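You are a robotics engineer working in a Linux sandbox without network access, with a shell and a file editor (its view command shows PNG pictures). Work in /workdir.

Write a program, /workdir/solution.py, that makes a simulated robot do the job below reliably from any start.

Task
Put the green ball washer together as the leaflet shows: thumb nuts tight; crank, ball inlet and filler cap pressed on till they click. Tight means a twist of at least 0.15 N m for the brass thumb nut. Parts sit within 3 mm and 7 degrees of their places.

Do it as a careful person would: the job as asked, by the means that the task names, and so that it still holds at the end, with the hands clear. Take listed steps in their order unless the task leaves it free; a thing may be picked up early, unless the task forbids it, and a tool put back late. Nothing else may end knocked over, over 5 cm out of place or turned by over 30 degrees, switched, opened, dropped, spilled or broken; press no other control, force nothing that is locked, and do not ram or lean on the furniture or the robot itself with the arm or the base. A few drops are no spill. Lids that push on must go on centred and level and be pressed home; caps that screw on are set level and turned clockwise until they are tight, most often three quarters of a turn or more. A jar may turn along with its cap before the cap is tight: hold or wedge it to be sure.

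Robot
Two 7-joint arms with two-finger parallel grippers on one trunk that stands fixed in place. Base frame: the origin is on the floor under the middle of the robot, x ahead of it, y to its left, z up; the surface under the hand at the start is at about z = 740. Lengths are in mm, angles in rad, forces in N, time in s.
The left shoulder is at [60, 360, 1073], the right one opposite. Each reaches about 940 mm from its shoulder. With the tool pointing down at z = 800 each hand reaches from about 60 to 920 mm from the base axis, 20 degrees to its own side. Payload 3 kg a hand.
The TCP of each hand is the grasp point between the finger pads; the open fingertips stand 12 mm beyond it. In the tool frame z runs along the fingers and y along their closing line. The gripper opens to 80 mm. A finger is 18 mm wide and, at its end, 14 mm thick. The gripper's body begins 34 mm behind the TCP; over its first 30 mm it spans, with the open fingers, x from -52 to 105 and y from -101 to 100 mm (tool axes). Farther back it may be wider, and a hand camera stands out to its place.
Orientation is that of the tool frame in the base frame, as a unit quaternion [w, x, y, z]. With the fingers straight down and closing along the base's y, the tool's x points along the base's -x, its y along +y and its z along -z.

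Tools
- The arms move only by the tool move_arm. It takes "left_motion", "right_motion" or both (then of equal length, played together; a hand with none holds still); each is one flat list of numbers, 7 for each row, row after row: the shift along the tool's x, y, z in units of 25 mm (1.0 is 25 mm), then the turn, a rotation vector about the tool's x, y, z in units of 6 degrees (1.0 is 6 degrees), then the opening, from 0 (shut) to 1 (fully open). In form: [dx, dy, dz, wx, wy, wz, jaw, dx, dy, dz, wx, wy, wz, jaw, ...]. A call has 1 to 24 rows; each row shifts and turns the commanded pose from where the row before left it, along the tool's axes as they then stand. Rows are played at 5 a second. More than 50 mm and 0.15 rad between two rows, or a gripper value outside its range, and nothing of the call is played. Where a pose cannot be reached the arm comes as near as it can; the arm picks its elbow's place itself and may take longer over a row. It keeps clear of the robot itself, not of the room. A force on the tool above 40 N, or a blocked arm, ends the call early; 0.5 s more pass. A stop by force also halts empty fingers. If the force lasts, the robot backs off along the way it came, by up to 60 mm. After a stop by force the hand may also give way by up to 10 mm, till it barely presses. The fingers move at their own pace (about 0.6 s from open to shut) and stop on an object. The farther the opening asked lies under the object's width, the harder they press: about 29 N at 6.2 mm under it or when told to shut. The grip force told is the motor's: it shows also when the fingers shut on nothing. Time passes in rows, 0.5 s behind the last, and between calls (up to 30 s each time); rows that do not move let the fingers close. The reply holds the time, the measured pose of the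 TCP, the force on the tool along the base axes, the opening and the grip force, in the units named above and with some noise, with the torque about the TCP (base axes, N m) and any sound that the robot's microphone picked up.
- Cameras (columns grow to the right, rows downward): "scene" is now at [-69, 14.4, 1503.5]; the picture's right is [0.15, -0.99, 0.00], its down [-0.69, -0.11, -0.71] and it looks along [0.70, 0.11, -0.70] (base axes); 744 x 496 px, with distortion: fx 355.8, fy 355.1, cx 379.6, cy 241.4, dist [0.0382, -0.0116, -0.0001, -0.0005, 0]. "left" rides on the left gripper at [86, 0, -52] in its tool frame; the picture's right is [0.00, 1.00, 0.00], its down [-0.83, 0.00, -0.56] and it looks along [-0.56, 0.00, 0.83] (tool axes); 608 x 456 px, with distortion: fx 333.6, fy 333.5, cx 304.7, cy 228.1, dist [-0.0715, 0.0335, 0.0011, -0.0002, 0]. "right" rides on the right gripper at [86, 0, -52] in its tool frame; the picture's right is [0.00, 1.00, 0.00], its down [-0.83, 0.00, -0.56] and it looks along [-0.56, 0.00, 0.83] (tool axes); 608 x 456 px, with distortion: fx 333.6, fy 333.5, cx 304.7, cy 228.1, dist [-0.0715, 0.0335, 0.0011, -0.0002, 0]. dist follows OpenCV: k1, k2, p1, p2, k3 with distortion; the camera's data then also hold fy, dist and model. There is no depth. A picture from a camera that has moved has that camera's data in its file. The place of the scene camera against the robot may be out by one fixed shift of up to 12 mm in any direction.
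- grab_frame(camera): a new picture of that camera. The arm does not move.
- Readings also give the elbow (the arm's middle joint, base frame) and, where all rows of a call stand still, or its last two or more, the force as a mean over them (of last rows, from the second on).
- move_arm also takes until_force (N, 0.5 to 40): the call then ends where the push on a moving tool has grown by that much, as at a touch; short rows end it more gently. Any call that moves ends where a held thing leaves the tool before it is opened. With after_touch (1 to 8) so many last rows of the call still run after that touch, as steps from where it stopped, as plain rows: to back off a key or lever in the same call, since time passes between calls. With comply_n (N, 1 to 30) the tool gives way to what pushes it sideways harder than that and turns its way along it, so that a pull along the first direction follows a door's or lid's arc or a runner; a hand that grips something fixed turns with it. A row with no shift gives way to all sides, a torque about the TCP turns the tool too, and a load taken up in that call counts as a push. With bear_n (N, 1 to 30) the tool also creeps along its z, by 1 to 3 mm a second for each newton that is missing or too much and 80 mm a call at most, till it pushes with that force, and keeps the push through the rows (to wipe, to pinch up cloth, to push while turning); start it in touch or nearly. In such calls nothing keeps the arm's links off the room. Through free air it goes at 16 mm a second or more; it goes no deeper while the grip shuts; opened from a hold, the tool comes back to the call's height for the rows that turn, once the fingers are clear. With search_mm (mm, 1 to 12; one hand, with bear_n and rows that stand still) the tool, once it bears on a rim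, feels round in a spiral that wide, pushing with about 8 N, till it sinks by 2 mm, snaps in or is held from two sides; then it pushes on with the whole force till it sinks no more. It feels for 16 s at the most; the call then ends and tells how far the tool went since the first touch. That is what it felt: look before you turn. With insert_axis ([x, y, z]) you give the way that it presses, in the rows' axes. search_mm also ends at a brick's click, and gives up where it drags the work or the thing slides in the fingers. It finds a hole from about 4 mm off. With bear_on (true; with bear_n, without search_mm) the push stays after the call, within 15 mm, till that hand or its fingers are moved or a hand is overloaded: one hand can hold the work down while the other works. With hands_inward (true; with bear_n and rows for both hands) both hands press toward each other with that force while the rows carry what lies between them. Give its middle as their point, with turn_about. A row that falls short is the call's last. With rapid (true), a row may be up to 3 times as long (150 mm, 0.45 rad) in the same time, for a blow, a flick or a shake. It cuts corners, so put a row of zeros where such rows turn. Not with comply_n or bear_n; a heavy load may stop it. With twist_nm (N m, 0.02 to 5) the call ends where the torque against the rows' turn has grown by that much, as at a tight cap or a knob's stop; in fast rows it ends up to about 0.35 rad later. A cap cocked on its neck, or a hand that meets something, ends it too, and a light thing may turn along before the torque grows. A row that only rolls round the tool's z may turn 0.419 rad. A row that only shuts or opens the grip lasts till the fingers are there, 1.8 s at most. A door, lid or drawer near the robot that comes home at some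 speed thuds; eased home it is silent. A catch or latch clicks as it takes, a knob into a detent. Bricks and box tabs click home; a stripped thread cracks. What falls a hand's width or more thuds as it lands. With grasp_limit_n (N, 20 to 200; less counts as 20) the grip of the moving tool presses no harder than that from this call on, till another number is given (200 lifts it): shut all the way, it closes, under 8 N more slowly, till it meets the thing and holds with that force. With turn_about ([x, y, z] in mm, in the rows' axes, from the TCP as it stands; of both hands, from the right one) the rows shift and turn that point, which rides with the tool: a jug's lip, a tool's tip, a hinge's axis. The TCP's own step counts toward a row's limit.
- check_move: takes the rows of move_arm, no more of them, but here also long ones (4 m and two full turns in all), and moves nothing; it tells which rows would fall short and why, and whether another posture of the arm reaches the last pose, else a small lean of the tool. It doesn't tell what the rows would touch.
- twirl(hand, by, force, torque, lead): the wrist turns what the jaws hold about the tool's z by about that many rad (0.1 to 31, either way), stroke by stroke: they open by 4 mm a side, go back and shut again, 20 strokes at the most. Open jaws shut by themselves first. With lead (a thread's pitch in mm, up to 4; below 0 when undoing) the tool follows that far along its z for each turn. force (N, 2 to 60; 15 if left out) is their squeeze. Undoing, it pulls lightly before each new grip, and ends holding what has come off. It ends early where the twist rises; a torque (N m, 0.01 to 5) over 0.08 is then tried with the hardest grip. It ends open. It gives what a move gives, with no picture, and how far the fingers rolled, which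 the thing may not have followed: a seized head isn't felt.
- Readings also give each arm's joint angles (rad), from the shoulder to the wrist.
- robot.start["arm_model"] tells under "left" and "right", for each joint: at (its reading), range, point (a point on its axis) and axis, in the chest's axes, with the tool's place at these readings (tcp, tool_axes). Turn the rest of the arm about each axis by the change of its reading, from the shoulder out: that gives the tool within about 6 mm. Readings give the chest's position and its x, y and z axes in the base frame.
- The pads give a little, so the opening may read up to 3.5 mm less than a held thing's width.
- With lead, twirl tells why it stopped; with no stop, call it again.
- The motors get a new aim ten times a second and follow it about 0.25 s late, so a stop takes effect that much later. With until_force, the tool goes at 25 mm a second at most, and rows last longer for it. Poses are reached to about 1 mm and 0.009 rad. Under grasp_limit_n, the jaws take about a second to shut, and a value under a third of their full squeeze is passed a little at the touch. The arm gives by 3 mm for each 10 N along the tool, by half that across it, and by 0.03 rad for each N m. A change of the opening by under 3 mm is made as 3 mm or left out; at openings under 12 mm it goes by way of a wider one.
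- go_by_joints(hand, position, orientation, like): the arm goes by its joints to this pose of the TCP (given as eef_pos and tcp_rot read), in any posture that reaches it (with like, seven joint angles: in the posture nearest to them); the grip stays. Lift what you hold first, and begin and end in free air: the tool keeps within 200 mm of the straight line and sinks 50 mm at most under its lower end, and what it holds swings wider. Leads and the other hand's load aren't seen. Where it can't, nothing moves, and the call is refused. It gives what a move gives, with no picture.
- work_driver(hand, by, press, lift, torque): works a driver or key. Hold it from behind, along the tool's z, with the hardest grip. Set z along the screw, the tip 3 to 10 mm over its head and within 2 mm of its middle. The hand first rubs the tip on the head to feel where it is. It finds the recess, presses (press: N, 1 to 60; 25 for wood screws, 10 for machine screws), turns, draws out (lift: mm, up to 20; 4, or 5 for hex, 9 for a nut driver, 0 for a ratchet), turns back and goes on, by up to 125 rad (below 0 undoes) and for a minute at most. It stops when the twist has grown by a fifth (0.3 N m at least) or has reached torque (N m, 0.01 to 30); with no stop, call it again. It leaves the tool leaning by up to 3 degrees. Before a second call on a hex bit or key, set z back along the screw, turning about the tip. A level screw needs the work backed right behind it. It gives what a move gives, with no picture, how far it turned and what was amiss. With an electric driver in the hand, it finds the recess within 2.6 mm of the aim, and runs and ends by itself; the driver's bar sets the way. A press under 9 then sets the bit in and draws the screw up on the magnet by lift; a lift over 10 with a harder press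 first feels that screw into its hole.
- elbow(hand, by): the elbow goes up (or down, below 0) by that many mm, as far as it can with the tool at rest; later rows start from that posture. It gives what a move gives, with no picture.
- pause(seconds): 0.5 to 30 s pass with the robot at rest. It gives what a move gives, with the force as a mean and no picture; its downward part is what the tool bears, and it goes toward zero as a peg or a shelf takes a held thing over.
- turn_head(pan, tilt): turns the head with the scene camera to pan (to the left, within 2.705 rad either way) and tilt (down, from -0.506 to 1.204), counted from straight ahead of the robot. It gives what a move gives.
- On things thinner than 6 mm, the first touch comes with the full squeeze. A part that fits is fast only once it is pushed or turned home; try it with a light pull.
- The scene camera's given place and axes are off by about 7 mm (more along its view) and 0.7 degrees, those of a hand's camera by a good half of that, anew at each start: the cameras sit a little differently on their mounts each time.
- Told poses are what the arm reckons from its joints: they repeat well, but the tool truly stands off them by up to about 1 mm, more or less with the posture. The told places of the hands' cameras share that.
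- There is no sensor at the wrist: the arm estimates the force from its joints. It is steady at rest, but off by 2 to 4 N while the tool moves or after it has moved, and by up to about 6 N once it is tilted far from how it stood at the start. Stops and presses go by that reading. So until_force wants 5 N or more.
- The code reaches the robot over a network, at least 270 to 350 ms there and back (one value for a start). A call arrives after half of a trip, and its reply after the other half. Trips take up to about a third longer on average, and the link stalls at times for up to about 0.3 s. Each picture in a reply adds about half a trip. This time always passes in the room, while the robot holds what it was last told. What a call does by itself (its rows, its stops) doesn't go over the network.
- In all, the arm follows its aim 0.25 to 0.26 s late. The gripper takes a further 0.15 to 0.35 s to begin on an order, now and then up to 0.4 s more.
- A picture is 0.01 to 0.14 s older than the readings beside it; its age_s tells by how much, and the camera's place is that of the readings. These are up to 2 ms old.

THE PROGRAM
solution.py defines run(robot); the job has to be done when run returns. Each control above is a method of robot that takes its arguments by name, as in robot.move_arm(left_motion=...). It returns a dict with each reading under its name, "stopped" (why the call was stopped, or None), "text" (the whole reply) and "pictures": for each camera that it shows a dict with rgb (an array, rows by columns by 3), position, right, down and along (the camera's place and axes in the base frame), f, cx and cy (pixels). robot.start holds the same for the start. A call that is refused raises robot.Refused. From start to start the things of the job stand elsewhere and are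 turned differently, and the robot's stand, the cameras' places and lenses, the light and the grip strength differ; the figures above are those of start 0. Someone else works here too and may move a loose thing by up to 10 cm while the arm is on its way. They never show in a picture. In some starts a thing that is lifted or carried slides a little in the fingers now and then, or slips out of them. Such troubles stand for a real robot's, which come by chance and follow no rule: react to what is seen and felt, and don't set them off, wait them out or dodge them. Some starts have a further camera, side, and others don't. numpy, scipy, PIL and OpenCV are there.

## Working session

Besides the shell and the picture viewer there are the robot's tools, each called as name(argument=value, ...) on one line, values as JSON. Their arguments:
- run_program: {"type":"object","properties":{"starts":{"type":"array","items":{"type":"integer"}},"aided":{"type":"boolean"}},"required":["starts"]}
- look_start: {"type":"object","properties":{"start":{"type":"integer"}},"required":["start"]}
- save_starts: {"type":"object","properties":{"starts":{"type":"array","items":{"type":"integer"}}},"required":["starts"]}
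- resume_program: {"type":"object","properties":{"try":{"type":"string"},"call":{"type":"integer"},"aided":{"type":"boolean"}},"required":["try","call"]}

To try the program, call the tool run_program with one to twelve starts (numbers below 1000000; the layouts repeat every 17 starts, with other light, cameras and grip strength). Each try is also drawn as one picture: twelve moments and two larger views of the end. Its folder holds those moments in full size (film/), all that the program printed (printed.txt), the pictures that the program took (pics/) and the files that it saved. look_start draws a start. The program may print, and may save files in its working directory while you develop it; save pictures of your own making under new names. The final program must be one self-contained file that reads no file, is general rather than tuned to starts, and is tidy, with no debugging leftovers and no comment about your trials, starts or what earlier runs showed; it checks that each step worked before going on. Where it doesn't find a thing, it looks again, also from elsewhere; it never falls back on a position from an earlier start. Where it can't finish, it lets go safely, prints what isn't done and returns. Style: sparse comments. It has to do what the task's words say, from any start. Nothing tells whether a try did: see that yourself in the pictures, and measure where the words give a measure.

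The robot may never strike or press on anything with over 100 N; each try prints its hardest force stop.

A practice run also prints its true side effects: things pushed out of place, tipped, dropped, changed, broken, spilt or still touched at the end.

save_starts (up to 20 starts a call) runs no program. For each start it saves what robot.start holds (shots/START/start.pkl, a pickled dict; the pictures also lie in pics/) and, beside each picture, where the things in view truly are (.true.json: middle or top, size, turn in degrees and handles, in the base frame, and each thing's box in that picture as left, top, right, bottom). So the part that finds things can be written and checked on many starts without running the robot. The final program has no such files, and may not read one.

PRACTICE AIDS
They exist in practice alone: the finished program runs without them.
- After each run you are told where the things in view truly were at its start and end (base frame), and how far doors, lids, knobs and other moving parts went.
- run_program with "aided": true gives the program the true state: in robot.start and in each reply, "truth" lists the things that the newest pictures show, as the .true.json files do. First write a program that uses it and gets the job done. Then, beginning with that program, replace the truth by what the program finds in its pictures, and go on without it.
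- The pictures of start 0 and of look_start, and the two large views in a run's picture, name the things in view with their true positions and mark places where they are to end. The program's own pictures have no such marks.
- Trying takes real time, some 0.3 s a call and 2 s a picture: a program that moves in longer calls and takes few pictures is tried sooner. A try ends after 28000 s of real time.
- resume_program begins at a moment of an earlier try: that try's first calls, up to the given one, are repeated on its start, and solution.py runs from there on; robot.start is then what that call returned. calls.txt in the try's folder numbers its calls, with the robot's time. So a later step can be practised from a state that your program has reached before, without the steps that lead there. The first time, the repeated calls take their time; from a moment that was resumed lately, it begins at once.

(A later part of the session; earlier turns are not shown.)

```bash
cd /workdir; cat src/e_*.py src/f_*.py
```

```text
# ---------------------------------------------------------------- finding things

SUITS = np.eye(SLATE + 1, dtype=np.float32)    # how well a colour of a model goes with each colour class
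SUITS[PALE, BLACK], SUITS[SLATE, [BLUE, PALE, BLACK]] = 0.6, (1, 0.7, 0.7)


def slide_template(view, pieces, masks, box):
    """Slides the picture of (solid, pose) pieces over a box of pixels.

    masks[c] tells how well each pixel suits colour c, masks[TABLE] how well it suits the surround.
    Returns the best score and the shift in pixels that gives it.
    """
    local = [(solid, view.local(T)) for solid, T in pieces]
    uv = np.concatenate([view.project(apply(T, solid.corners)) for solid, T in local])
    scale = view.focal[0] / max(apply(local[-1][1], local[-1][0].middle)[2], 30)
    zoom = min(1.0, 70 / np.ptp(uv, axis=0).max())
    rim = max(2.0, 3 * scale * zoom)
    origin = np.floor(uv.min(0) - (rim + 2) / zoom)
    width, height = np.ceil((uv.max(0) - origin) * zoom + rim + 3).astype(int)
    drawn = np.zeros((height, width), np.uint8)
    for solid, T in local:
        view.paint(drawn, solid, T, origin=origin, zoom=zoom)
    body = (drawn > 0).astype(np.uint8)
    ring = cv2.dilate(body, disc(rim)) - body
    low, high = np.floor(np.multiply(box, zoom)).astype(int)
    warp = np.c_[np.eye(2) / zoom, origin + low / zoom]
    total = 0
    areas = np.bincount(drawn.ravel())
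    shares = np.sqrt(areas) / np.sqrt(areas[1:]).sum()
    for colour in np.flatnonzero(areas):
        shape = ring / max(ring.sum(), 1) if colour == TABLE else (drawn == colour) * shares[colour] / areas[colour]
        crop = cv2.warpAffine(masks[colour], warp, tuple(high - low + (width, height)),
                              flags=cv2.INTER_LINEAR | cv2.WARP_INVERSE_MAP, borderValue=0.4 * (colour != TABLE))
        total = total + cv2.matchTemplate(crop, shape.astype(np.float32), cv2.TM_CCORR)
    _, best, _, at = cv2.minMaxLoc(total)
    return best, (at + low) / zoom


def slide_pose(view, pieces, T, masks, box):
    """The score and the pose of the best match near T, for pieces given relative to T."""
    score, pixels = slide_template(view, [(solid, T @ P) for solid, P in pieces], masks, box)
    middle = apply(T @ pieces[-1][1], pieces[-1][0].middle)
    return score, shift(*view.on_level(view.pixels(middle) + pixels, middle[2])[0] - middle) @ T


def blobs(mask, least):
    count, _, stats, centres = cv2.connectedComponentsWithStats(mask.astype(np.uint8))
    return [(centres[i], stats[i]) for i in np.argsort(-stats[:, 4]) if i and stats[i, 4] >= least]


class Sight:
    """What a view holds beyond the things that are already accounted for."""

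    def __init__(self, view, known):
        self.view = view
        self.drawn = np.zeros(view.size[::-1], np.uint8)
        self.covered = np.zeros_like(self.drawn)
        for owner, solid, T in view.blockers:
            if not isinstance(owner, Thing):
                view.paint(self.covered, solid, T, 1)
        for thing in known:
            self.account(thing)

    def account(self, thing):
        self.view.paint(self.drawn, thing.kind.solid, self.view.local(thing.pose))

    def spare(self, colour):
        """Pixels of a colour that no known thing explains."""
        own = self.drawn > 0 if colour in (PALE, BLACK) else SUITS[self.drawn, colour] > 0
        taken = cv2.dilate(own.astype(np.uint8) | self.covered, disc(2))
        return (self.view.colours == colour) & (taken == 0)

    def masks(self, kind):
        classes = self.view.colours
        unsure = 0.45 * ((self.covered > 0) | (self.drawn > 0) & (classes != TABLE))
        masks = {}
        for colour in {*kind.solid.colours, WOOD, RED}:
            suits = sum(SUITS[colour, seen] * self.spare(seen) for seen in np.flatnonzero(SUITS[colour]))
            masks[colour] = np.maximum(suits, unsure).astype(np.float32)
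        spill = self.spare(kind.key)
        if kind.key == PALE:
            spill = cv2.morphologyEx(spill.astype(np.uint8), cv2.MORPH_OPEN, disc(2))
        masks[TABLE] = -spill.astype(np.float32)
        return masks


def settle(view, owner, solid, T, spins=True, reach=4.0):
    """Fits a thing that lies on the table; returns its pose and the share of its edges found."""
    middle = shift(*apply(T, solid.middle))
    before, after = view.local(middle), inv(middle) @ T
    step = max(0.6, 1.2 * before[2, 3] / view.focal[0], reach / 7)
    swing = np.degrees(1.5 * step / solid.radius)
    moves = twists(spread(reach, step), spread(reach, step), 0, 0, 0, spread(max(7, 3 * swing) * spins, swing))
    middle = middle @ moves[edge_scores(view, owner, solid, before @ moves @ after).argmax()]

    def pose(x):
        return middle @ shift(x[0], x[1]) @ rz(x[2]) @ after

    slack = (4, 4, 8 if spins else 0.01)
    x, (share,) = fit_edges([(view, owner, solid, lambda x: view.local(pose(x)))], slack, (3, 2, 2))
    return pose(x), share


def in_sight(view, owner, solid, T):
    """The share of a solid's near side that the view shows."""
    local = view.local(T)
    return view.shows(apply(local, solid.seen_skin(inv(local)[:3, 3], 120)[:, :3]), owner).mean()


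def likeness(view, owner, solid, T):
    """The share of a solid's visible skin that has its colour in the picture."""
    skin = solid.seen_skin(inv(T)[:3, 3])
    points = apply(T, skin[:, :3])
    keep = view.shows(points, owner)
    u, v = np.round(view.project(points[keep])).astype(int).T
    seen, own = view.colours[v, u], skin[keep, 6].astype(int)
    return ((SUITS[own, seen] > 0) | (own == PALE) & (seen != TABLE) & (seen != GREEN)).sum() / (keep.sum() + 2)


def spot(sight, kind, allowed):
    """The best match for a kind of part among what a sight leaves unexplained, with its two scores."""
    view, solid = sight.view, kind.solid
    scale = view.focal[0] / (view.pose[2, 3] - view.level)
    seeds = cv2.morphologyEx(sight.spare(kind.key).astype(np.uint8), cv2.MORPH_OPEN, disc(max(1, 1.4 * scale)))
    masks, found = None, []
    for centre, (left, top, width, height, area) in blobs(seeds, 25):
        for stand, span, rest in kind.stands:
            middle = apply(stand, solid.middle)
            at = view.on_level(centre, view.level + middle[2])[0]
            extent = 2 * solid.radius * view.focal[0] / np.linalg.norm(at - view.pose[:3, 3])
            if not allowed(at, 40) or not 0.02 < area / extent ** 2 < 4:
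                continue
            masks = masks or sight.masks(kind)
            pieces = ([(rest.solid, np.eye(4))] if rest else []) + [(solid, stand)]
            reach = np.array([width, height]) / 2 + extent * (0.4 if kind in (CRANK, SIGN) else 0.15)
            tries = [slide_pose(view, pieces, shift(*at[:2], view.level) @ rz(yaw) @ shift(*-middle[:2]), masks, (-reach, reach))
                     for yaw in np.arange(0, span + 0.1, 15)[:24 if span > 180 else 12]]
            for score, T in sorted(tries, key=lambda t: -t[0])[:4]:
                if score < 0.3 or score < max(t[0] for t in tries) - 0.12:
                    break
                T = slide_pose(view, pieces, T, masks, ((-6, -6), (6, 6)))[1]
                T, share = settle(view, None, solid, T @ stand, span > 0)
                base = T @ inv(stand)
                score = slide_pose(view, pieces, base, masks, ((0, 0), (0, 0)))[0]
                if allowed(apply(T, solid.middle), 0):
                    found.append((Thing(kind, T, 'loose', rest and Thing(rest, base, 'fixed')), score, share))
    return max(found, key=lambda f: f[1] + f[2], default=(None, 0, 0))


def face_flag(view, thing):
    """Turns the sign's pose round if the red flag shows on its blank side, or fails to show on its face."""
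    eye = inv(view.local(thing.pose))[:3, 3]
    facing = thing.pose if eye[0] < 0 else thing.pose @ rz(180)
    points = apply(view.local(facing), np.array([(-2.1, y, z) for y in (0, -3, -6) for z in (52, 54, 56)]))
    if abs(unit(eye - 54 * Z)[0]) > 0.3 and view.shows(points, thing).all():
        u, v = np.round(view.project(points)).astype(int).T
        thing.pose = facing if np.mean(view.colours[v, u] == RED) > 0.3 else facing @ rz(180)


def find_tub(view):
    """The tub in a view from afar, told from the lid by its yellow label."""
    masks = {c: (view.colours == c).astype(np.float32) for c in (GREEN, YELLOW)}
    masks[PALE], masks[TABLE] = np.full_like(masks[GREEN], 0.5), -masks[GREEN]
    pieces, found = [(TUB.solid, np.eye(4))], []
    for centre, _ in blobs(view.colours == YELLOW, 40)[:6]:
        label = view.on_level(centre, view.level + 60)[0]
        if within_reach(label):
            reach = 25 * view.focal / np.linalg.norm(label - view.pose[:3, 3])
            found += [slide_pose(view, pieces, shift(*label[:2], view.level) @ rz(yaw) @ shift(90), masks, (-reach, reach))
                      for yaw in spread(48, 4)]
    score, T = max(found, key=lambda f: f[0], default=(0, None))
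    return T if score > 0.55 else None


def find_leaflet(view, tub):
    """The leaflet behind the tub, by its outline and its twelve figures."""
    light = np.log(view.tone[..., 0] + 8)
    ink = np.minimum(blur(cv2.morphologyEx(light, cv2.MORPH_CLOSE, disc(9)) - light, 1.5), 0.5)
    figures, gaps = (apply(ry(25), np.array([(0, y, z) for y in columns for z in (43, 129, 216)]))
                     for columns in ((-147, -48, 50, 149), (-198, -97, 1, 99, 198)))
    found = []
    for yaw in spread(20, 2):
        poses = tub.pose @ shift(200) @ twists(spread(90, 4), spread(300, 5), 0, 0, 0, yaw)
        dark, blank = (view.sample(ink, view.pixels(points @ poses[0, :3, :3].T + poses[:, None, :3, 3])).mean(1)
                       for points in (figures, gaps))
        score = edge_scores(view, None, LEAFLET.solid, view.local(poses)) + 2 * (dark - blank)
        found.append((score.max(), poses[score.argmax()]))
    return max(found, key=lambda f: f[0])[1]


def within_reach(point, margin=0):
    return 400 - margin < point[0] < 980 + margin and -620 - margin < point[1] < 720 + margin


# ---------------------------------------------------------------- arms

WRIST_BACK, WRIST_ASIDE, WRIST_BALL = 207.0, 88.0, 62.0


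class Trouble(Exception):
    """A step did not work out."""


class Chain:
    """The joints of one arm."""

    def __init__(self, model, chest):
        self.rest, self.limits = np.array(model['at']), np.array(model['range'])
        self.limits[3, 0] = 0.48
        self.points = apply(chest, np.array(model['point']))
        self.axes = unit(np.array(model['axis']) @ chest[:3, :3].T)
        self.tool = chest @ pose_of(model['tcp'], np.transpose(model['tool_axes']))

    def frames(self, q):
        turns = Rotation.from_rotvec(((q - self.rest)[..., None] * self.axes).reshape(-1, 3)).as_matrix().reshape(-1, 7, 3, 3)
        R, t, points, axes = np.tile(np.eye(3), (len(q), 1, 1)), np.zeros((len(q), 3)), [], []
        for i in range(7):
            points.append(R @ self.points[i] + t)
            axes.append(R @ self.axes[i])
            R = R @ turns[:, i]
            t = points[-1] - R @ self.points[i]
        return R @ self.tool[:3, :3], R @ self.tool[:3, 3] + t, np.stack(points, 1), np.stack(axes, 1)

    def pose(self, q):
        R, t, _, _ = self.frames(q[None])
        return pose_of(t[0], R[0])

    def clearance(self, T, cloud):
        """The gap between a cloud and the balls that enclose the wrist and the near end of the forearm."""
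        along, neck = T[:3, 2], apply(T, -WRIST_BACK * Z)
        home = self.points[1] - neck
        inward = unit(home - along * (home @ along))
        knuckle, across = neck + WRIST_ASIDE * inward, np.cross(along, inward)
        forearm = unit(self.points[1] + 130 * Z - knuckle)
        centres = [neck + 20 * along, neck - 45 * along, neck + 44 * inward + 12 * along]
        centres += [knuckle + ahead * forearm + aside * across for ahead in (0, 80, 170) for aside in (-65, 0, 65)]
        high = cloud[cloud[:, 2] > np.min(centres, 0)[2] - WRIST_BALL - 30]
        return cdist(high, centres).min(initial=np.inf) - WRIST_BALL

    def solve(self, goals):
        """Joint angles, elbow up, for each tool pose, and a cost that is infinite where it is out of reach."""
        goals = np.reshape(goals, (-1, 4, 4))
        q = np.tile([0, 0.4, 0, 1.5, 0, 1.2, 0.0], (len(goals), 1))
        away = goals[:, :3, 3] - self.points[0]
        q[:, 0] = np.arctan2(away[:, 1], away[:, 0]) * self.axes[0, 2]
        R, _, _, axes = self.frames(q)
        q[:, 6] = np.arctan2((np.cross(R[..., 0], goals[:, :3, 0]) * axes[:, 6]).sum(1), (R[..., 0] * goals[:, :3, 0]).sum(1))
        free = [0, 1, 3, 4, 5, 6]
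        for _ in range(22):
            R, p, points, axes = self.frames(q)
            miss = np.c_[(goals[:, :3, 3] - p) / 300, Rotation.from_matrix(goals[:, :3, :3] @ R.transpose(0, 2, 1)).as_rotvec()]
            J = np.concatenate([np.cross(axes, p[:, None] - points) / 300, axes], 2)[:, free]
            step = np.linalg.solve(J @ J.transpose(0, 2, 1) + 1e-3 * np.eye(6), J @ miss[..., None])[..., 0]
            q[:, free] += step / np.maximum(1, np.abs(step).max(1, keepdims=True) / 0.4)
            q[:, :6] = np.clip(q[:, :6], *self.limits[:6].T)
        q[:, 6] = (q[:, 6] - self.limits[6].mean() + np.pi) % (2 * np.pi) + self.limits[6].mean() - np.pi
        room = np.minimum(q - self.limits[:, 0], self.limits[:, 1] - q).min(1)
        cost = 40 * np.maximum(0, 0.5 - room) + 2 * np.abs(q[:, 4]) + 0.8 * np.abs(q[:, 6])
        return q, np.where((np.linalg.norm(miss, axis=1) < 0.003) & (room > 0.12), cost, np.inf)


def line(start, goal, speed, turn_rate=38.0):
    """Poses along a straight move, one for each fifth of a second."""
    count = max(1, int(np.ceil(5 * max(distance(start, goal) / speed, angle(start, goal) / turn_rate))))
    steps = np.r_[0.35, 0.7, np.ones(count - 2), 0.7, 0.35] if speed > 40 and count > 1 else np.ones(count)
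    return [between(start, goal, part) for part in np.cumsum(steps) / steps.sum()]


class Arm:
    """One arm: what it reads, where its camera sits and what it holds."""

    def __init__(self, robot, name):
        self.robot, self.name = robot, name
        start = robot.start
        self.side = 1 if name == 'left' else -1
        self.chain = Chain(start['arm_model'][name], pose_of(start['chest position'], np.transpose(start['chest axes'])))
        self.read(start)
        self.aim, self.jaw = self.pose, 80.0
        self.mount, self.camera_error = inv(self.pose) @ View(start['pictures'][name]).told, np.eye(4)
        self.bias = np.zeros(3)
        self.held = self.grip = self.width = None
        self.parked = self.clicked = False

    def read(self, reply):
        w, *xyz = reply[self.name + '_tcp_rot']
        self.pose = pose_of(reply[self.name + '_eef_pos'], Rotation.from_quat([*xyz, w]).as_matrix())
        self.force = np.array(reply[self.name + '_wrist_force'])
        self.moment = np.array(reply[self.name + '_moment'])
        self.opening = reply[self.name + '_opening']
        self.joints = np.array(reply[self.name + '_joint angles'])
        if re.search('heard:.*(snap|click)', reply['text']):
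            self.clicked = True
        return reply

    def lost_grip(self):
        return self.opening < 0.7 * self.width - 1

    @property
    def hand(self):
        return Hand(max(self.jaw, self.opening), self.held and (self.held.kind.solid, self.grip))

    def play(self, poses, touching=False, **how):
        """Runs through poses, one a row, from the pose last aimed at. Returns why it stopped early, or None."""
        for first in range(0, len(poses), 24):
            path = [self.aim, *poses[first:first + 24]]
            steps = [inv(a) @ b for a, b in zip(path, path[1:])]
            rows = [float(v) for step in steps for v in (*step[:3, 3] / 25, *rotvec(step) / rad(6), self.jaw / 80)]
            stopped = self.read(self.robot.move_arm(**{self.name + '_motion': rows}, **how))['stopped']
            if stopped:
                fine = [between(a, b, part) for a, b in zip(path, path[1:]) for part in np.linspace(0, 1, 12)]
                near = min(fine, key=lambda T: distance(T, self.pose) + angle(T, self.pose))
                self.aim = near if 'until_force' in how and distance(near, self.pose) < 3 else self.pose
            elif not touching and (distance(path[-1], self.pose) > 6 or angle(path[-1], self.pose) > 5):
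                self.aim, stopped = self.pose, 'fell short'
            else:
                self.aim = between(path[-1], self.pose, 0 if touching else 0.4)
            if self.held and ('left the tool' in str(stopped) or self.lost_grip()):
                self.opening = 0.0
                raise Trouble(f'the {self.held.kind.name} slipped out of the fingers')
            if stopped:
                return stopped
        return None

    def move(self, goal, speed=120.0, **how):
        return self.play(line(self.aim, goal, speed), **how)

    def feel(self, goal, force=12.0, speed=25.0):
        """Moves slowly till a touch; returns how far from the goal it ended."""
        self.move(goal, speed, touching=True, until_force=force)
        return distance(self.pose, goal)

    def search(self, way, width):
        """Feels round on a rim for the hole."""
        self.play([self.aim] * 3, True, bear_n=8, search_mm=width, insert_axis=[float(v) for v in way @ self.aim[:3, :3]])
        self.aim = self.pose

    def rise(self, height):
        clear = shift(z=min(height, 20)) @ self.aim
        self.play(line(self.aim, clear, 30) + line(clear, shift(z=height) @ self.aim, 80))

    def set_jaw(self, opening):
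        if opening != self.jaw:
            self.jaw = float(np.clip(opening, 0, 80))
            self.play([self.aim], touching=True)

    def line_up(self, goal, way):
        """Comes to a goal from one side till the reading is in line with it, since the arm sticks in tiny moves."""
        aim = goal
        for _ in range(4):
            back = shift(*5 * way) @ aim
            self.play(line(self.aim, back, 25) + line(back, aim, 25), touching=True)
            miss = np.cross(way, np.cross((goal - self.pose)[:3, 3], way))
            if np.linalg.norm(miss) < 0.35:
                break
            aim = shift(*0.7 * miss) @ aim
```

```bash
cd /workdir; cat src/g_*.py src/h_*.py
```

```text
# ---------------------------------------------------------------- the bench

CLEAR = 85.0    # above this height no loose part stands in the way


class Bench:
    """What is known of the table, and the looking and moving that go by it."""

    def __init__(self, robot):
        self.robot = robot
        self.arms = [Arm(robot, 'left'), Arm(robot, 'right')]
        self.level = 740.0
        self.things, self.mistakes, self.ground = [], [], []
        self.upset, self.shunned = set(), Counter()
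        self.tub = self.leaflet = None

    def standing(self):
        things = [t for t in self.things if t.state != 'held']
        return things + [t.rest for t in things if t.rest]

    def loose(self, kind):
        return [t for t in self.things if t.kind is kind and t.state == 'loose']

    def cloud(self, *but):
        clouds = [apply(t.pose, t.kind.solid.cloud) for t in self.standing() if t not in but]
        return np.concatenate(clouds + [np.zeros((0, 3))]).astype(np.float32)

    # ------------------------------------------------------------ moving

    def route(self, arm, goal):
        """Waypoints up, across and down that keep the hand clear of everything known."""
        hand, cloud, start = arm.hand, self.cloud(), arm.aim
        q = arm.chain.solve([start, goal])[0]
        halfway = between(start, goal, 0.5)
        if abs(q[0, 6] - q[1, 6]) > 2:
            halfway = arm.chain.pose(q.mean(0))
        for height in self.level + np.arange(CLEAR, 400, 15):
            a, b = (shift(z=max(0, height - T[2, 3])) @ T for T in (start, goal))
            middle = placed(halfway, (a[:3, 3] + b[:3, 3]) / 2)
            poses = [a] + line(a, middle, 39, 20)[1::2] + line(middle, b, 39, 20)[1::2] + [b]
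            if all(min(hand.clearance(T, cloud, self.level + CLEAR - 24), arm.chain.clearance(T, cloud) + 8) > 18 for T in poses):
                return a, middle, b
        raise Trouble('no free way for the arm')

    def travel(self, arm, goal, alone=True):
        for other in self.arms:
            if alone and other is not arm:
                self.park(other)
        arm.parked = False
        a, middle, b = self.route(arm, goal)
        poses = line(arm.aim, a, 90) if distance(arm.aim, a) > 1 else []
        across = [(a, b)] if angle(middle, between(a, b, 0.5)) < 1 else [(a, middle), (middle, b)]
        if arm.play(poses + [T for leg in across for T in line(*leg, 170)]) or distance(arm.pose, b) > 8:
            raise Trouble('the arm did not get there')
        if distance(b, goal) > 1 and arm.feel(goal) > 4:
            arm.move(shift(z=30) @ arm.aim, 40)
            raise Trouble('something is in the way')

    def park(self, arm):
        if not arm.parked:
            goal = shift(430, 470 * arm.side, self.level + 280) @ DOWN
            a, middle, b = self.route(arm, goal)
            arm.play([T for leg in ((arm.aim, a), (a, middle), (middle, b)) for T in line(*leg, 150)])
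            arm.parked = True

    def stand_off(self, arm, target, reach, yaw=0.0, lean=10.0):
        """Takes the camera to look at a point from about that distance and heading."""
        hand, cloud = arm.hand, self.cloud()
        ways = sorted(((turned, leaned, farther) for turned in spread(90, 15) for leaned in spread(30, 10) for farther in (0, 50)),
                      key=lambda w: abs(w[0]) + abs(w[1]) + w[2])
        poses = []
        for turned, leaned, farther in ways:
            camera = rz(yaw + turned) @ ry(lean + leaned) @ DOWN @ arm.mount
            poses.append(placed(camera, target - (reach + farther) * camera[:3, 2]) @ inv(arm.mount))
        for pose, cost in zip(poses, arm.chain.solve(poses)[1]):
            if cost < 8 and min(hand.clearance(pose, cloud, self.level + CLEAR - 24), arm.chain.clearance(pose, cloud)) > 20:
                self.travel(arm, pose)
                return True
        return False

    # ------------------------------------------------------------ looking

    def look(self, arm):
        view = View(self.robot.grab_frame(camera=arm.name)['pictures'][arm.name], self.level)
        view.pose = shift(*arm.bias) @ view.told @ arm.camera_error
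        self.list_blockers(arm, view)
        return view

    def list_blockers(self, arm, view):
        tool = inv(arm.mount)
        view.blockers = [(arm, FINGER, tool @ rz(side) @ shift(y=arm.opening / 2)) for side in (0, 180)]
        view.blockers += [(t, t.kind.solid, view.local(t.pose)) for t in self.standing()]
        if arm.held:
            view.blockers.append((arm.held, arm.held.kind.solid, tool @ arm.grip))

    def find_fixtures(self):
        """The tub and the leaflet, roughly, from the head."""
        for arm in self.arms:
            self.park(arm)
        for pan in (None, 0.0, 0.4, -0.4):
            if pan is not None:
                self.robot.turn_head(pan=pan, tilt=0.75)
            view = View(self.robot.grab_frame(camera='scene')['pictures']['scene'], self.level)
            pose = find_tub(view)
            if pose is not None:
                self.tub = Thing(TUB, pose, 'fixed')
                self.leaflet = Thing(LEAFLET, find_leaflet(view, self.tub), 'fixed')
                self.things += [self.tub, self.leaflet]
                return
        raise Trouble('the tub was not found')

    def sight_tub(self, view):
        """The tub's pose in the camera's axes from one picture, and the share of its edges found."""
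        masks = {c: (view.colours == c).astype(np.float32) for c in (GREEN, YELLOW)}
        masks[PALE], masks[TABLE] = np.full_like(masks[GREEN], 0.5), -masks[GREEN]
        tries = [slide_pose(view, [(TUB.solid, np.eye(4))], self.tub.pose @ rz(yaw), masks, ((-60, -60), (60, 60)))
                 for yaw in spread(9, 1.5)]
        T = view.local(max(tries, key=lambda t: t[0])[1])
        fits = [fit_pose(view, self.tub, T @ shift(z=rise), (8, 8, 8, 1, 1, 3), (10, 7, 5, 3, 2, 2)) for rise in (0, -6, 6)]
        return max(fits, key=lambda f: f[1])

    def calibrate(self, arm):
        """Learns where the hand's camera truly sits, and where the tub stands, from several views of the tub."""
        views, tubs, tools = [], [], []
        for reach, yaw, lean in ((320, 0, 15), (230, 70, 0), (240, -95, 5), (250, -170, 25), (230, 0, -10), (280, -45, 0), (280, 30, 20)):
            if len(views) < 5 and self.stand_off(arm, self.tub.middle, reach, yaw * arm.side, lean):
                view = self.look(arm)
                T, share = self.sight_tub(view)
                if share > 0.45:
                    views.append(view)
                    tubs.append(T)
                    tools.append(arm.pose)
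        if len(views) < 3:
            raise Trouble('the tub was not seen well')
        # The camera's told place is off the tool's by a fixed shift in the room, besides its mount.
        apart = np.concatenate([(tool - view.told)[:3, 3] for tool, view in zip(tools, views)] + [np.zeros(3)])
        terms = [np.c_[np.eye(3), tool[:3, :3]] for tool in tools] + [np.eye(3, 6) * (0.2, 0.2, 1, 0, 0, 0)]
        arm.bias = np.linalg.lstsq(np.concatenate(terms), apart, rcond=None)[0][:3]
        for view in views:
            view.told = shift(*arm.bias) @ view.told
        told = np.mean([inv(tool) @ view.told for tool, view in zip(tools, views)], 0)
        told = pose_of(told[:3, 3], told[:3, :3])
        rough, corners = self.tub.pose, np.array(list(np.ndindex(2, 2, 2))) * (180, 110, 100) - (90, 55, 0)

        def tub(x):
            return rough @ shift(*x[6:9]) @ rz(x[9])

        def misses(x):
            apart = [apply(view.told @ twist(x) @ T, corners) - apply(tub(x), corners) for view, T in zip(views, tubs)]
            return np.r_[np.ravel(apart), x / slack]

        slack = np.array([4, 4, 4, 0.5, 0.5, 0.5, 30, 30, 2, 10])
        x = least_squares(misses, np.zeros(10), loss='soft_l1').x
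        for view in views:
            view.blockers = view.blockers[:2]
        sightings = [(view, None, TUB.solid, lambda x, v=view: inv(v.told @ twist(x)) @ tub(x)) for view in views]
        x, _ = fit_edges(sightings, slack, (3, 2), x)
        sightings += [(view, arm, FINGER_MARKS, lambda x: inv(told @ twist(x))) for view in views]
        x, _ = fit_edges(sightings, slack, (4, 3, 2), x)
        arm.camera_error, arm.mount = twist(x), told @ twist(x)
        self.leaflet.pose = shift(*(tub(x) - rough)[:3, 3]) @ self.leaflet.pose
        self.tub.pose, self.level = tub(x), tub(x)[2, 3]
        for view in views:
            view.pose = view.told @ arm.camera_error
            self.list_blockers(arm, view)
        poses = self.leaflet.pose @ twists(spread(27, 1.5), spread(16, 2), 0, 0, 0, spread(5, 0.5))
        self.leaflet.pose = poses[sum(edge_scores(view, self.leaflet, LEAFLET.solid, view.local(poses)) for view in views).argmax()]

    def may_lie(self, point, margin):
        """Whether a part could lie at a point: in reach, beside the tub and before the leaflet."""
        x, y, _ = apply(inv(self.leaflet.pose), point)
        beside = (np.abs(apply(inv(self.tub.pose), point)[:2]) > np.subtract((95, 70), margin)).any()
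        return within_reach(point, margin) and beside and not (x > margin and abs(y) < 210)

    def observe(self, arm):
        """Checks the loose things that the hand's camera shows, and looks for the missing ones."""
        view = self.look(arm)
        eye, confirmed, unsure = view.pose[:3, 3], [], []
        for thing in [t for t in self.things if t.state == 'loose']:
            solid, reach = thing.kind.solid, np.linalg.norm(thing.middle - eye)
            if reach < 330 and in_sight(view, thing, solid, thing.pose) > 0.7:
                pose, share = settle(view, thing, solid, thing.pose, thing.kind.spins(thing.pose))
                there = share > 0.4 and share + likeness(view, thing, solid, view.local(pose)) > 1.05
                if there and reach < 1.2 * thing.range:
                    thing.pose = pose
                if there and reach > 0.75 * thing.range:
                    thing.range = min(reach, thing.range)
                    confirmed.append(thing)
                else:
                    self.things.remove(thing)
                    unsure.append((thing, there))
        self.list_blockers(arm, view)
        sight = Sight(view, self.standing())
        for kind in PARTS:
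            confirmed += self.pick_out(sight, kind)
            for thing, there in unsure:
                if thing.kind is kind and not any(np.linalg.norm(t.middle - thing.middle) < 15 for t in confirmed):
                    if there and kind in self.missing():
                        self.things.append(thing)
                        confirmed.append(thing)
                        sight.account(thing)
                    else:
                        self.mistakes.append((kind, thing.middle))
        for thing in confirmed:
            if thing.kind is SIGN:
                face_flag(view, thing)
        return confirmed

    def pick_out(self, sight, kind):
        """Adds the missing parts of a kind that a sight shows well."""
        view, found = sight.view, []
        while kind in self.missing():
            thing, colour, share = spot(sight, kind, self.may_lie)
            if colour + share < 1.15:
                break
            thing.range = np.linalg.norm(thing.middle - view.pose[:3, 3])
            doubtful = any(k is kind and np.linalg.norm(p - thing.middle) < 8 for k, p in self.mistakes)
            if colour > 0.5 and thing.range < (220 if doubtful else 420) and in_sight(view, None, kind.solid, thing.pose) > 0.7:
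                self.things.append(thing)
                self.ground += [thing.middle[:2] + 12 * np.array(way) for way in ((1, 0), (-1, 0), (0, 1), (0, -1))]
                found.append(thing)
            for t in filter(None, (thing.rest, thing)):
                sight.account(t)
                view.blockers.append((t, t.kind.solid, view.local(t.pose)))
        return found

    def missing(self):
        return [kind for kind in PARTS if sum(t.kind is kind for t in self.things) < kind.count]

    def lookouts(self, arm):
        """Where to look for parts on an arm's side: point, distance and heading, the likeliest first."""
        x, y, z = self.tub.pose[:3, 3]
        for ahead, aside, reach, yaw in ((-70, 250, 290, 0), (70, 240, 290, 0), (70, 130, 240, -45), (-110, 130, 240, -30),
                                         (0, 400, 280, 0), (110, 330, 240, 30), (-120, 330, 240, 30), (-150, 0, 240, 0)):
            yield np.array([x + ahead, y + aside * arm.side, z]), reach, yaw * arm.side

    def survey(self, arm, first, last):
        for lookout in list(self.lookouts(arm))[first:last]:
            if self.missing() and self.stand_off(arm, *lookout):
                self.observe(arm)

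    def seek(self, kind, near):
        """Looks for a part that is not where it was: first close by, then everywhere."""
        arms = sorted(self.arms, key=lambda arm: arm.side * (self.tub.pose[1, 3] - near[1]))
        close = [(arms[0], (np.r_[near[:2], self.level], reach, yaw * arms[0].side))
                 for reach, yaw in ((270, 0), (230, -70), (230, 70))]
        for arm, lookout in close + [(arm, lookout) for arm in arms for lookout in self.lookouts(arm)]:
            if kind not in self.missing():
                break
            if self.stand_off(arm, *lookout):
                self.observe(arm)
# ---------------------------------------------------------------- planning

REGRIP = 14.0    # what setting a part down on the way costs, in the units of Chain.solve

# A way to have a hand on a part: its cost, the part's pose at rest, the tool's pose, and whether that is in the seat.
Way = namedtuple('Way', 'cost pose tool seated')
Plan = namedtuple('Plan', 'cost thing arm grip start stop')


def room_for(bench, tool, opening, cloud, drop=0.0):
    """How much higher than a pose the hand must stop to have room, and the gap that is left."""
    hand = bare_hand(round(opening))
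    for rise in np.arange(0, drop + 1, 2.0):
        gap = hand.clearance(shift(z=rise) @ tool, cloud, bench.level - 2, 12)
        if gap > 2.2 and (gap > 3.5 or rise > drop - 2):
            return rise, min(gap, *(hand.clearance(shift(z=rise + up) @ tool, cloud, bench.level, 12) for up in (15, 40)))
    return 0.0, 0.0


def leaning(solid, pose, tool):
    """The tool's pose with the part on one edge, so that the tool stands a little straighter and the part still settles right."""
    middle = shift(*apply(pose, solid.middle))
    lean = middle @ turn(rad(9) * unit(np.cross(Z, tool[:3, 2]))) @ inv(middle)
    return shift(z=apply(pose, solid.corners)[:, 2].min() - apply(lean @ pose, solid.corners)[:, 2].min()) @ lean @ tool


def ways_to(bench, kind, pose, cloud, grips, seat=None, putting=False):
    """For each arm and grip, the cheapest way to have the hand on a part at a pose."""
    cloud = cloud[np.linalg.norm(cloud[:, :2] - pose[:2, 3], axis=1) < 350]
    options = []
    for part in [pose @ T for T in (seat.turns if seat else kind.alike)]:
        for grip in grips:
            tool = part @ grip.pose
            if tool[2, 2] < -0.5 and abs(tool[2, 1]) < 0.2:
                options.append((grip, Way(grip.cost / 2, part, tool, seat is not None)))
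                if putting and tool[2, 2] > -0.76:
                    options.append((grip, Way(grip.cost / 2 + 3, part, leaning(kind.solid, part, tool), False)))
    ways, rooms = {}, {}
    for arm in bench.arms if options else ():
        costs = arm.chain.solve([shift(z=up) @ way.tool for up in (0, 90) for _, way in options])[1].reshape(2, -1).max(0)
        for k in np.argsort(costs):
            grip, way = options[k]
            known = ways[arm, grip].cost if (arm, grip) in ways else np.inf
            if way.cost + costs[k] < known:
                if k not in rooms:
                    rooms[k] = room_for(bench, way.tool, grip.width + (6 if seat else 12), cloud, seat.drop if seat else 0)
                rise, gap = rooms[k]
                cost = way.cost + costs[k] + 0.4 * rise + 0.5 * max(0, 8 - gap) + bench.shunned[arm, grip]
                if gap > 2 and cost < known and min(arm.chain.clearance(shift(z=up) @ way.tool, cloud) for up in (rise, 90)) > 12:
                    ways[arm, grip] = way._replace(cost=cost)
    return ways


def free_spots(bench, thing, toward, count=5):
    """Bare places among the parts, where there is surely table."""
    ground = np.array(bench.ground)
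    grid = np.stack(np.meshgrid(*(np.arange(a, b, 20) for a, b in zip(ground.min(0), ground.max(0)))), -1).reshape(-1, 2)
    grid = grid[Delaunay(ground).find_simplex(grid) >= 0]
    cloud = bench.cloud(thing)
    low, high = (cKDTree(points[:, :2]).query(grid)[0] for points in (cloud, cloud[cloud[:, 2] > bench.level + 45]))
    merit = np.minimum(low, 70) + np.minimum(high, 110) - 0.25 * np.linalg.norm(grid - toward[:2], axis=1) - 0.2 * grid[:, 0]
    spots = []
    for k in np.argsort(-merit):
        if low[k] > thing.kind.solid.radius + 18 and bench.may_lie(np.r_[grid[k], bench.level], -30):
            if len(spots) < count and all(np.linalg.norm(grid[k] - other) > 70 for other in spots):
                spots.append(grid[k])
    return spots


def stopovers(bench, thing, toward, stands):
    """Poses in which a part could be set down on the way."""
    kind = thing.kind
    return [shift(x, y, bench.level) @ rz(yaw) @ shift(*-apply(stand.pose, kind.solid.middle)[:2]) @ stand.pose
            for x, y in free_spots(bench, thing, toward)
            for stand in stands if stand.rest is None for yaw in kind.headings(stand.pose, 45)]


def cheapest(thing, here, onward):
    plans = [Plan(way.cost + onward[key].cost, thing, *key, way, onward[key]) for key, way in here.items() if key in onward]
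    return min(plans, key=lambda plan: plan.cost, default=Plan(np.inf, *[None] * 5))


def by_stopovers(bench, thing, there, toward, thorough):
    """The first carry of the cheapest way to a seat on which a part is set down and taken anew."""
    kind, cloud, onward = thing.kind, bench.cloud(thing), dict(there)
    here = ways_to(bench, kind, thing.pose, cloud, [*kind.grips, *kind.spare])
    grips = [grip for _, grip in [*there, *sorted(here, key=lambda key: here[key].cost)[:40]]]
    grips = list(dict.fromkeys(grips + [grip for grip in [*kind.grips, *kind.spare] if thorough and not grip.skewed]))
    poses = stopovers(bench, thing, toward, kind.stands if thorough else kind.stands[:1]) if here else []
    stops = [ways_to(bench, kind, pose, cloud, grips, putting=True) for pose in poses]
    for ways in stops * 3:
        flat = {key: way for key, way in ways.items() if np.allclose(way.tool, way.pose @ key[1].pose)}
        rest = REGRIP + cheapest(thing, flat, onward).cost
        for key, way in ways.items():
            if way.cost + rest < (onward[key].cost if key in onward else np.inf):
                onward[key] = way._replace(cost=way.cost + rest)
    return cheapest(thing, here, onward)


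def plan_for(bench, seat):
    """The next carry on the best way from the table to a seat."""
    kind, goal, things = seat.kind, bench.tub.pose @ seat.pose, bench.loose(seat.kind)
    there = ways_to(bench, kind, goal, bench.cloud(*[t for t in things if t is seat.thing]), kind.grips, seat)
    plans = [cheapest(thing, ways_to(bench, kind, thing.pose, bench.cloud(thing), kind.grips), there) for thing in things]
    for thorough, enough in ((False, 2 * REGRIP), (True, 1000)):
        if min(plan.cost for plan in plans) > enough:
            plans += [by_stopovers(bench, thing, there, goal[:3, 3], thorough) for thing in things]
    plan = min(plans, key=lambda plan: plan.cost)
    if plan.thing is None:
        raise Trouble(f'there is no way to bring the {kind.name} to its seat')
    return plan


def swing_of(bench, arm, tool):
    """How far, either way from now, the hand can go round a nut, given the tool's pose for each angle."""
    turns = spread(240, 10)
    poses = [tool(turned) for turned in turns]
    q, cost = arm.chain.solve(poses)
    cloud, ends = bench.cloud(), []
    for step in (1, -1):
        k = len(turns) // 2
        while (0 <= k + step < len(turns) and np.isfinite(cost[k + step]) and np.abs(q[k + step] - q[k]).max() < 0.4
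               and bare_hand(30).clearance(poses[k + step], cloud, bench.level) > 1.5 and arm.chain.clearance(poses[k + step], cloud) > 12):
            k += step
        ends.append(turns[k])
    extra = max(0, ends[0] - ends[1] - 240) / 2
    return max(0, ends[0] - extra), min(0, ends[1] + extra)
```

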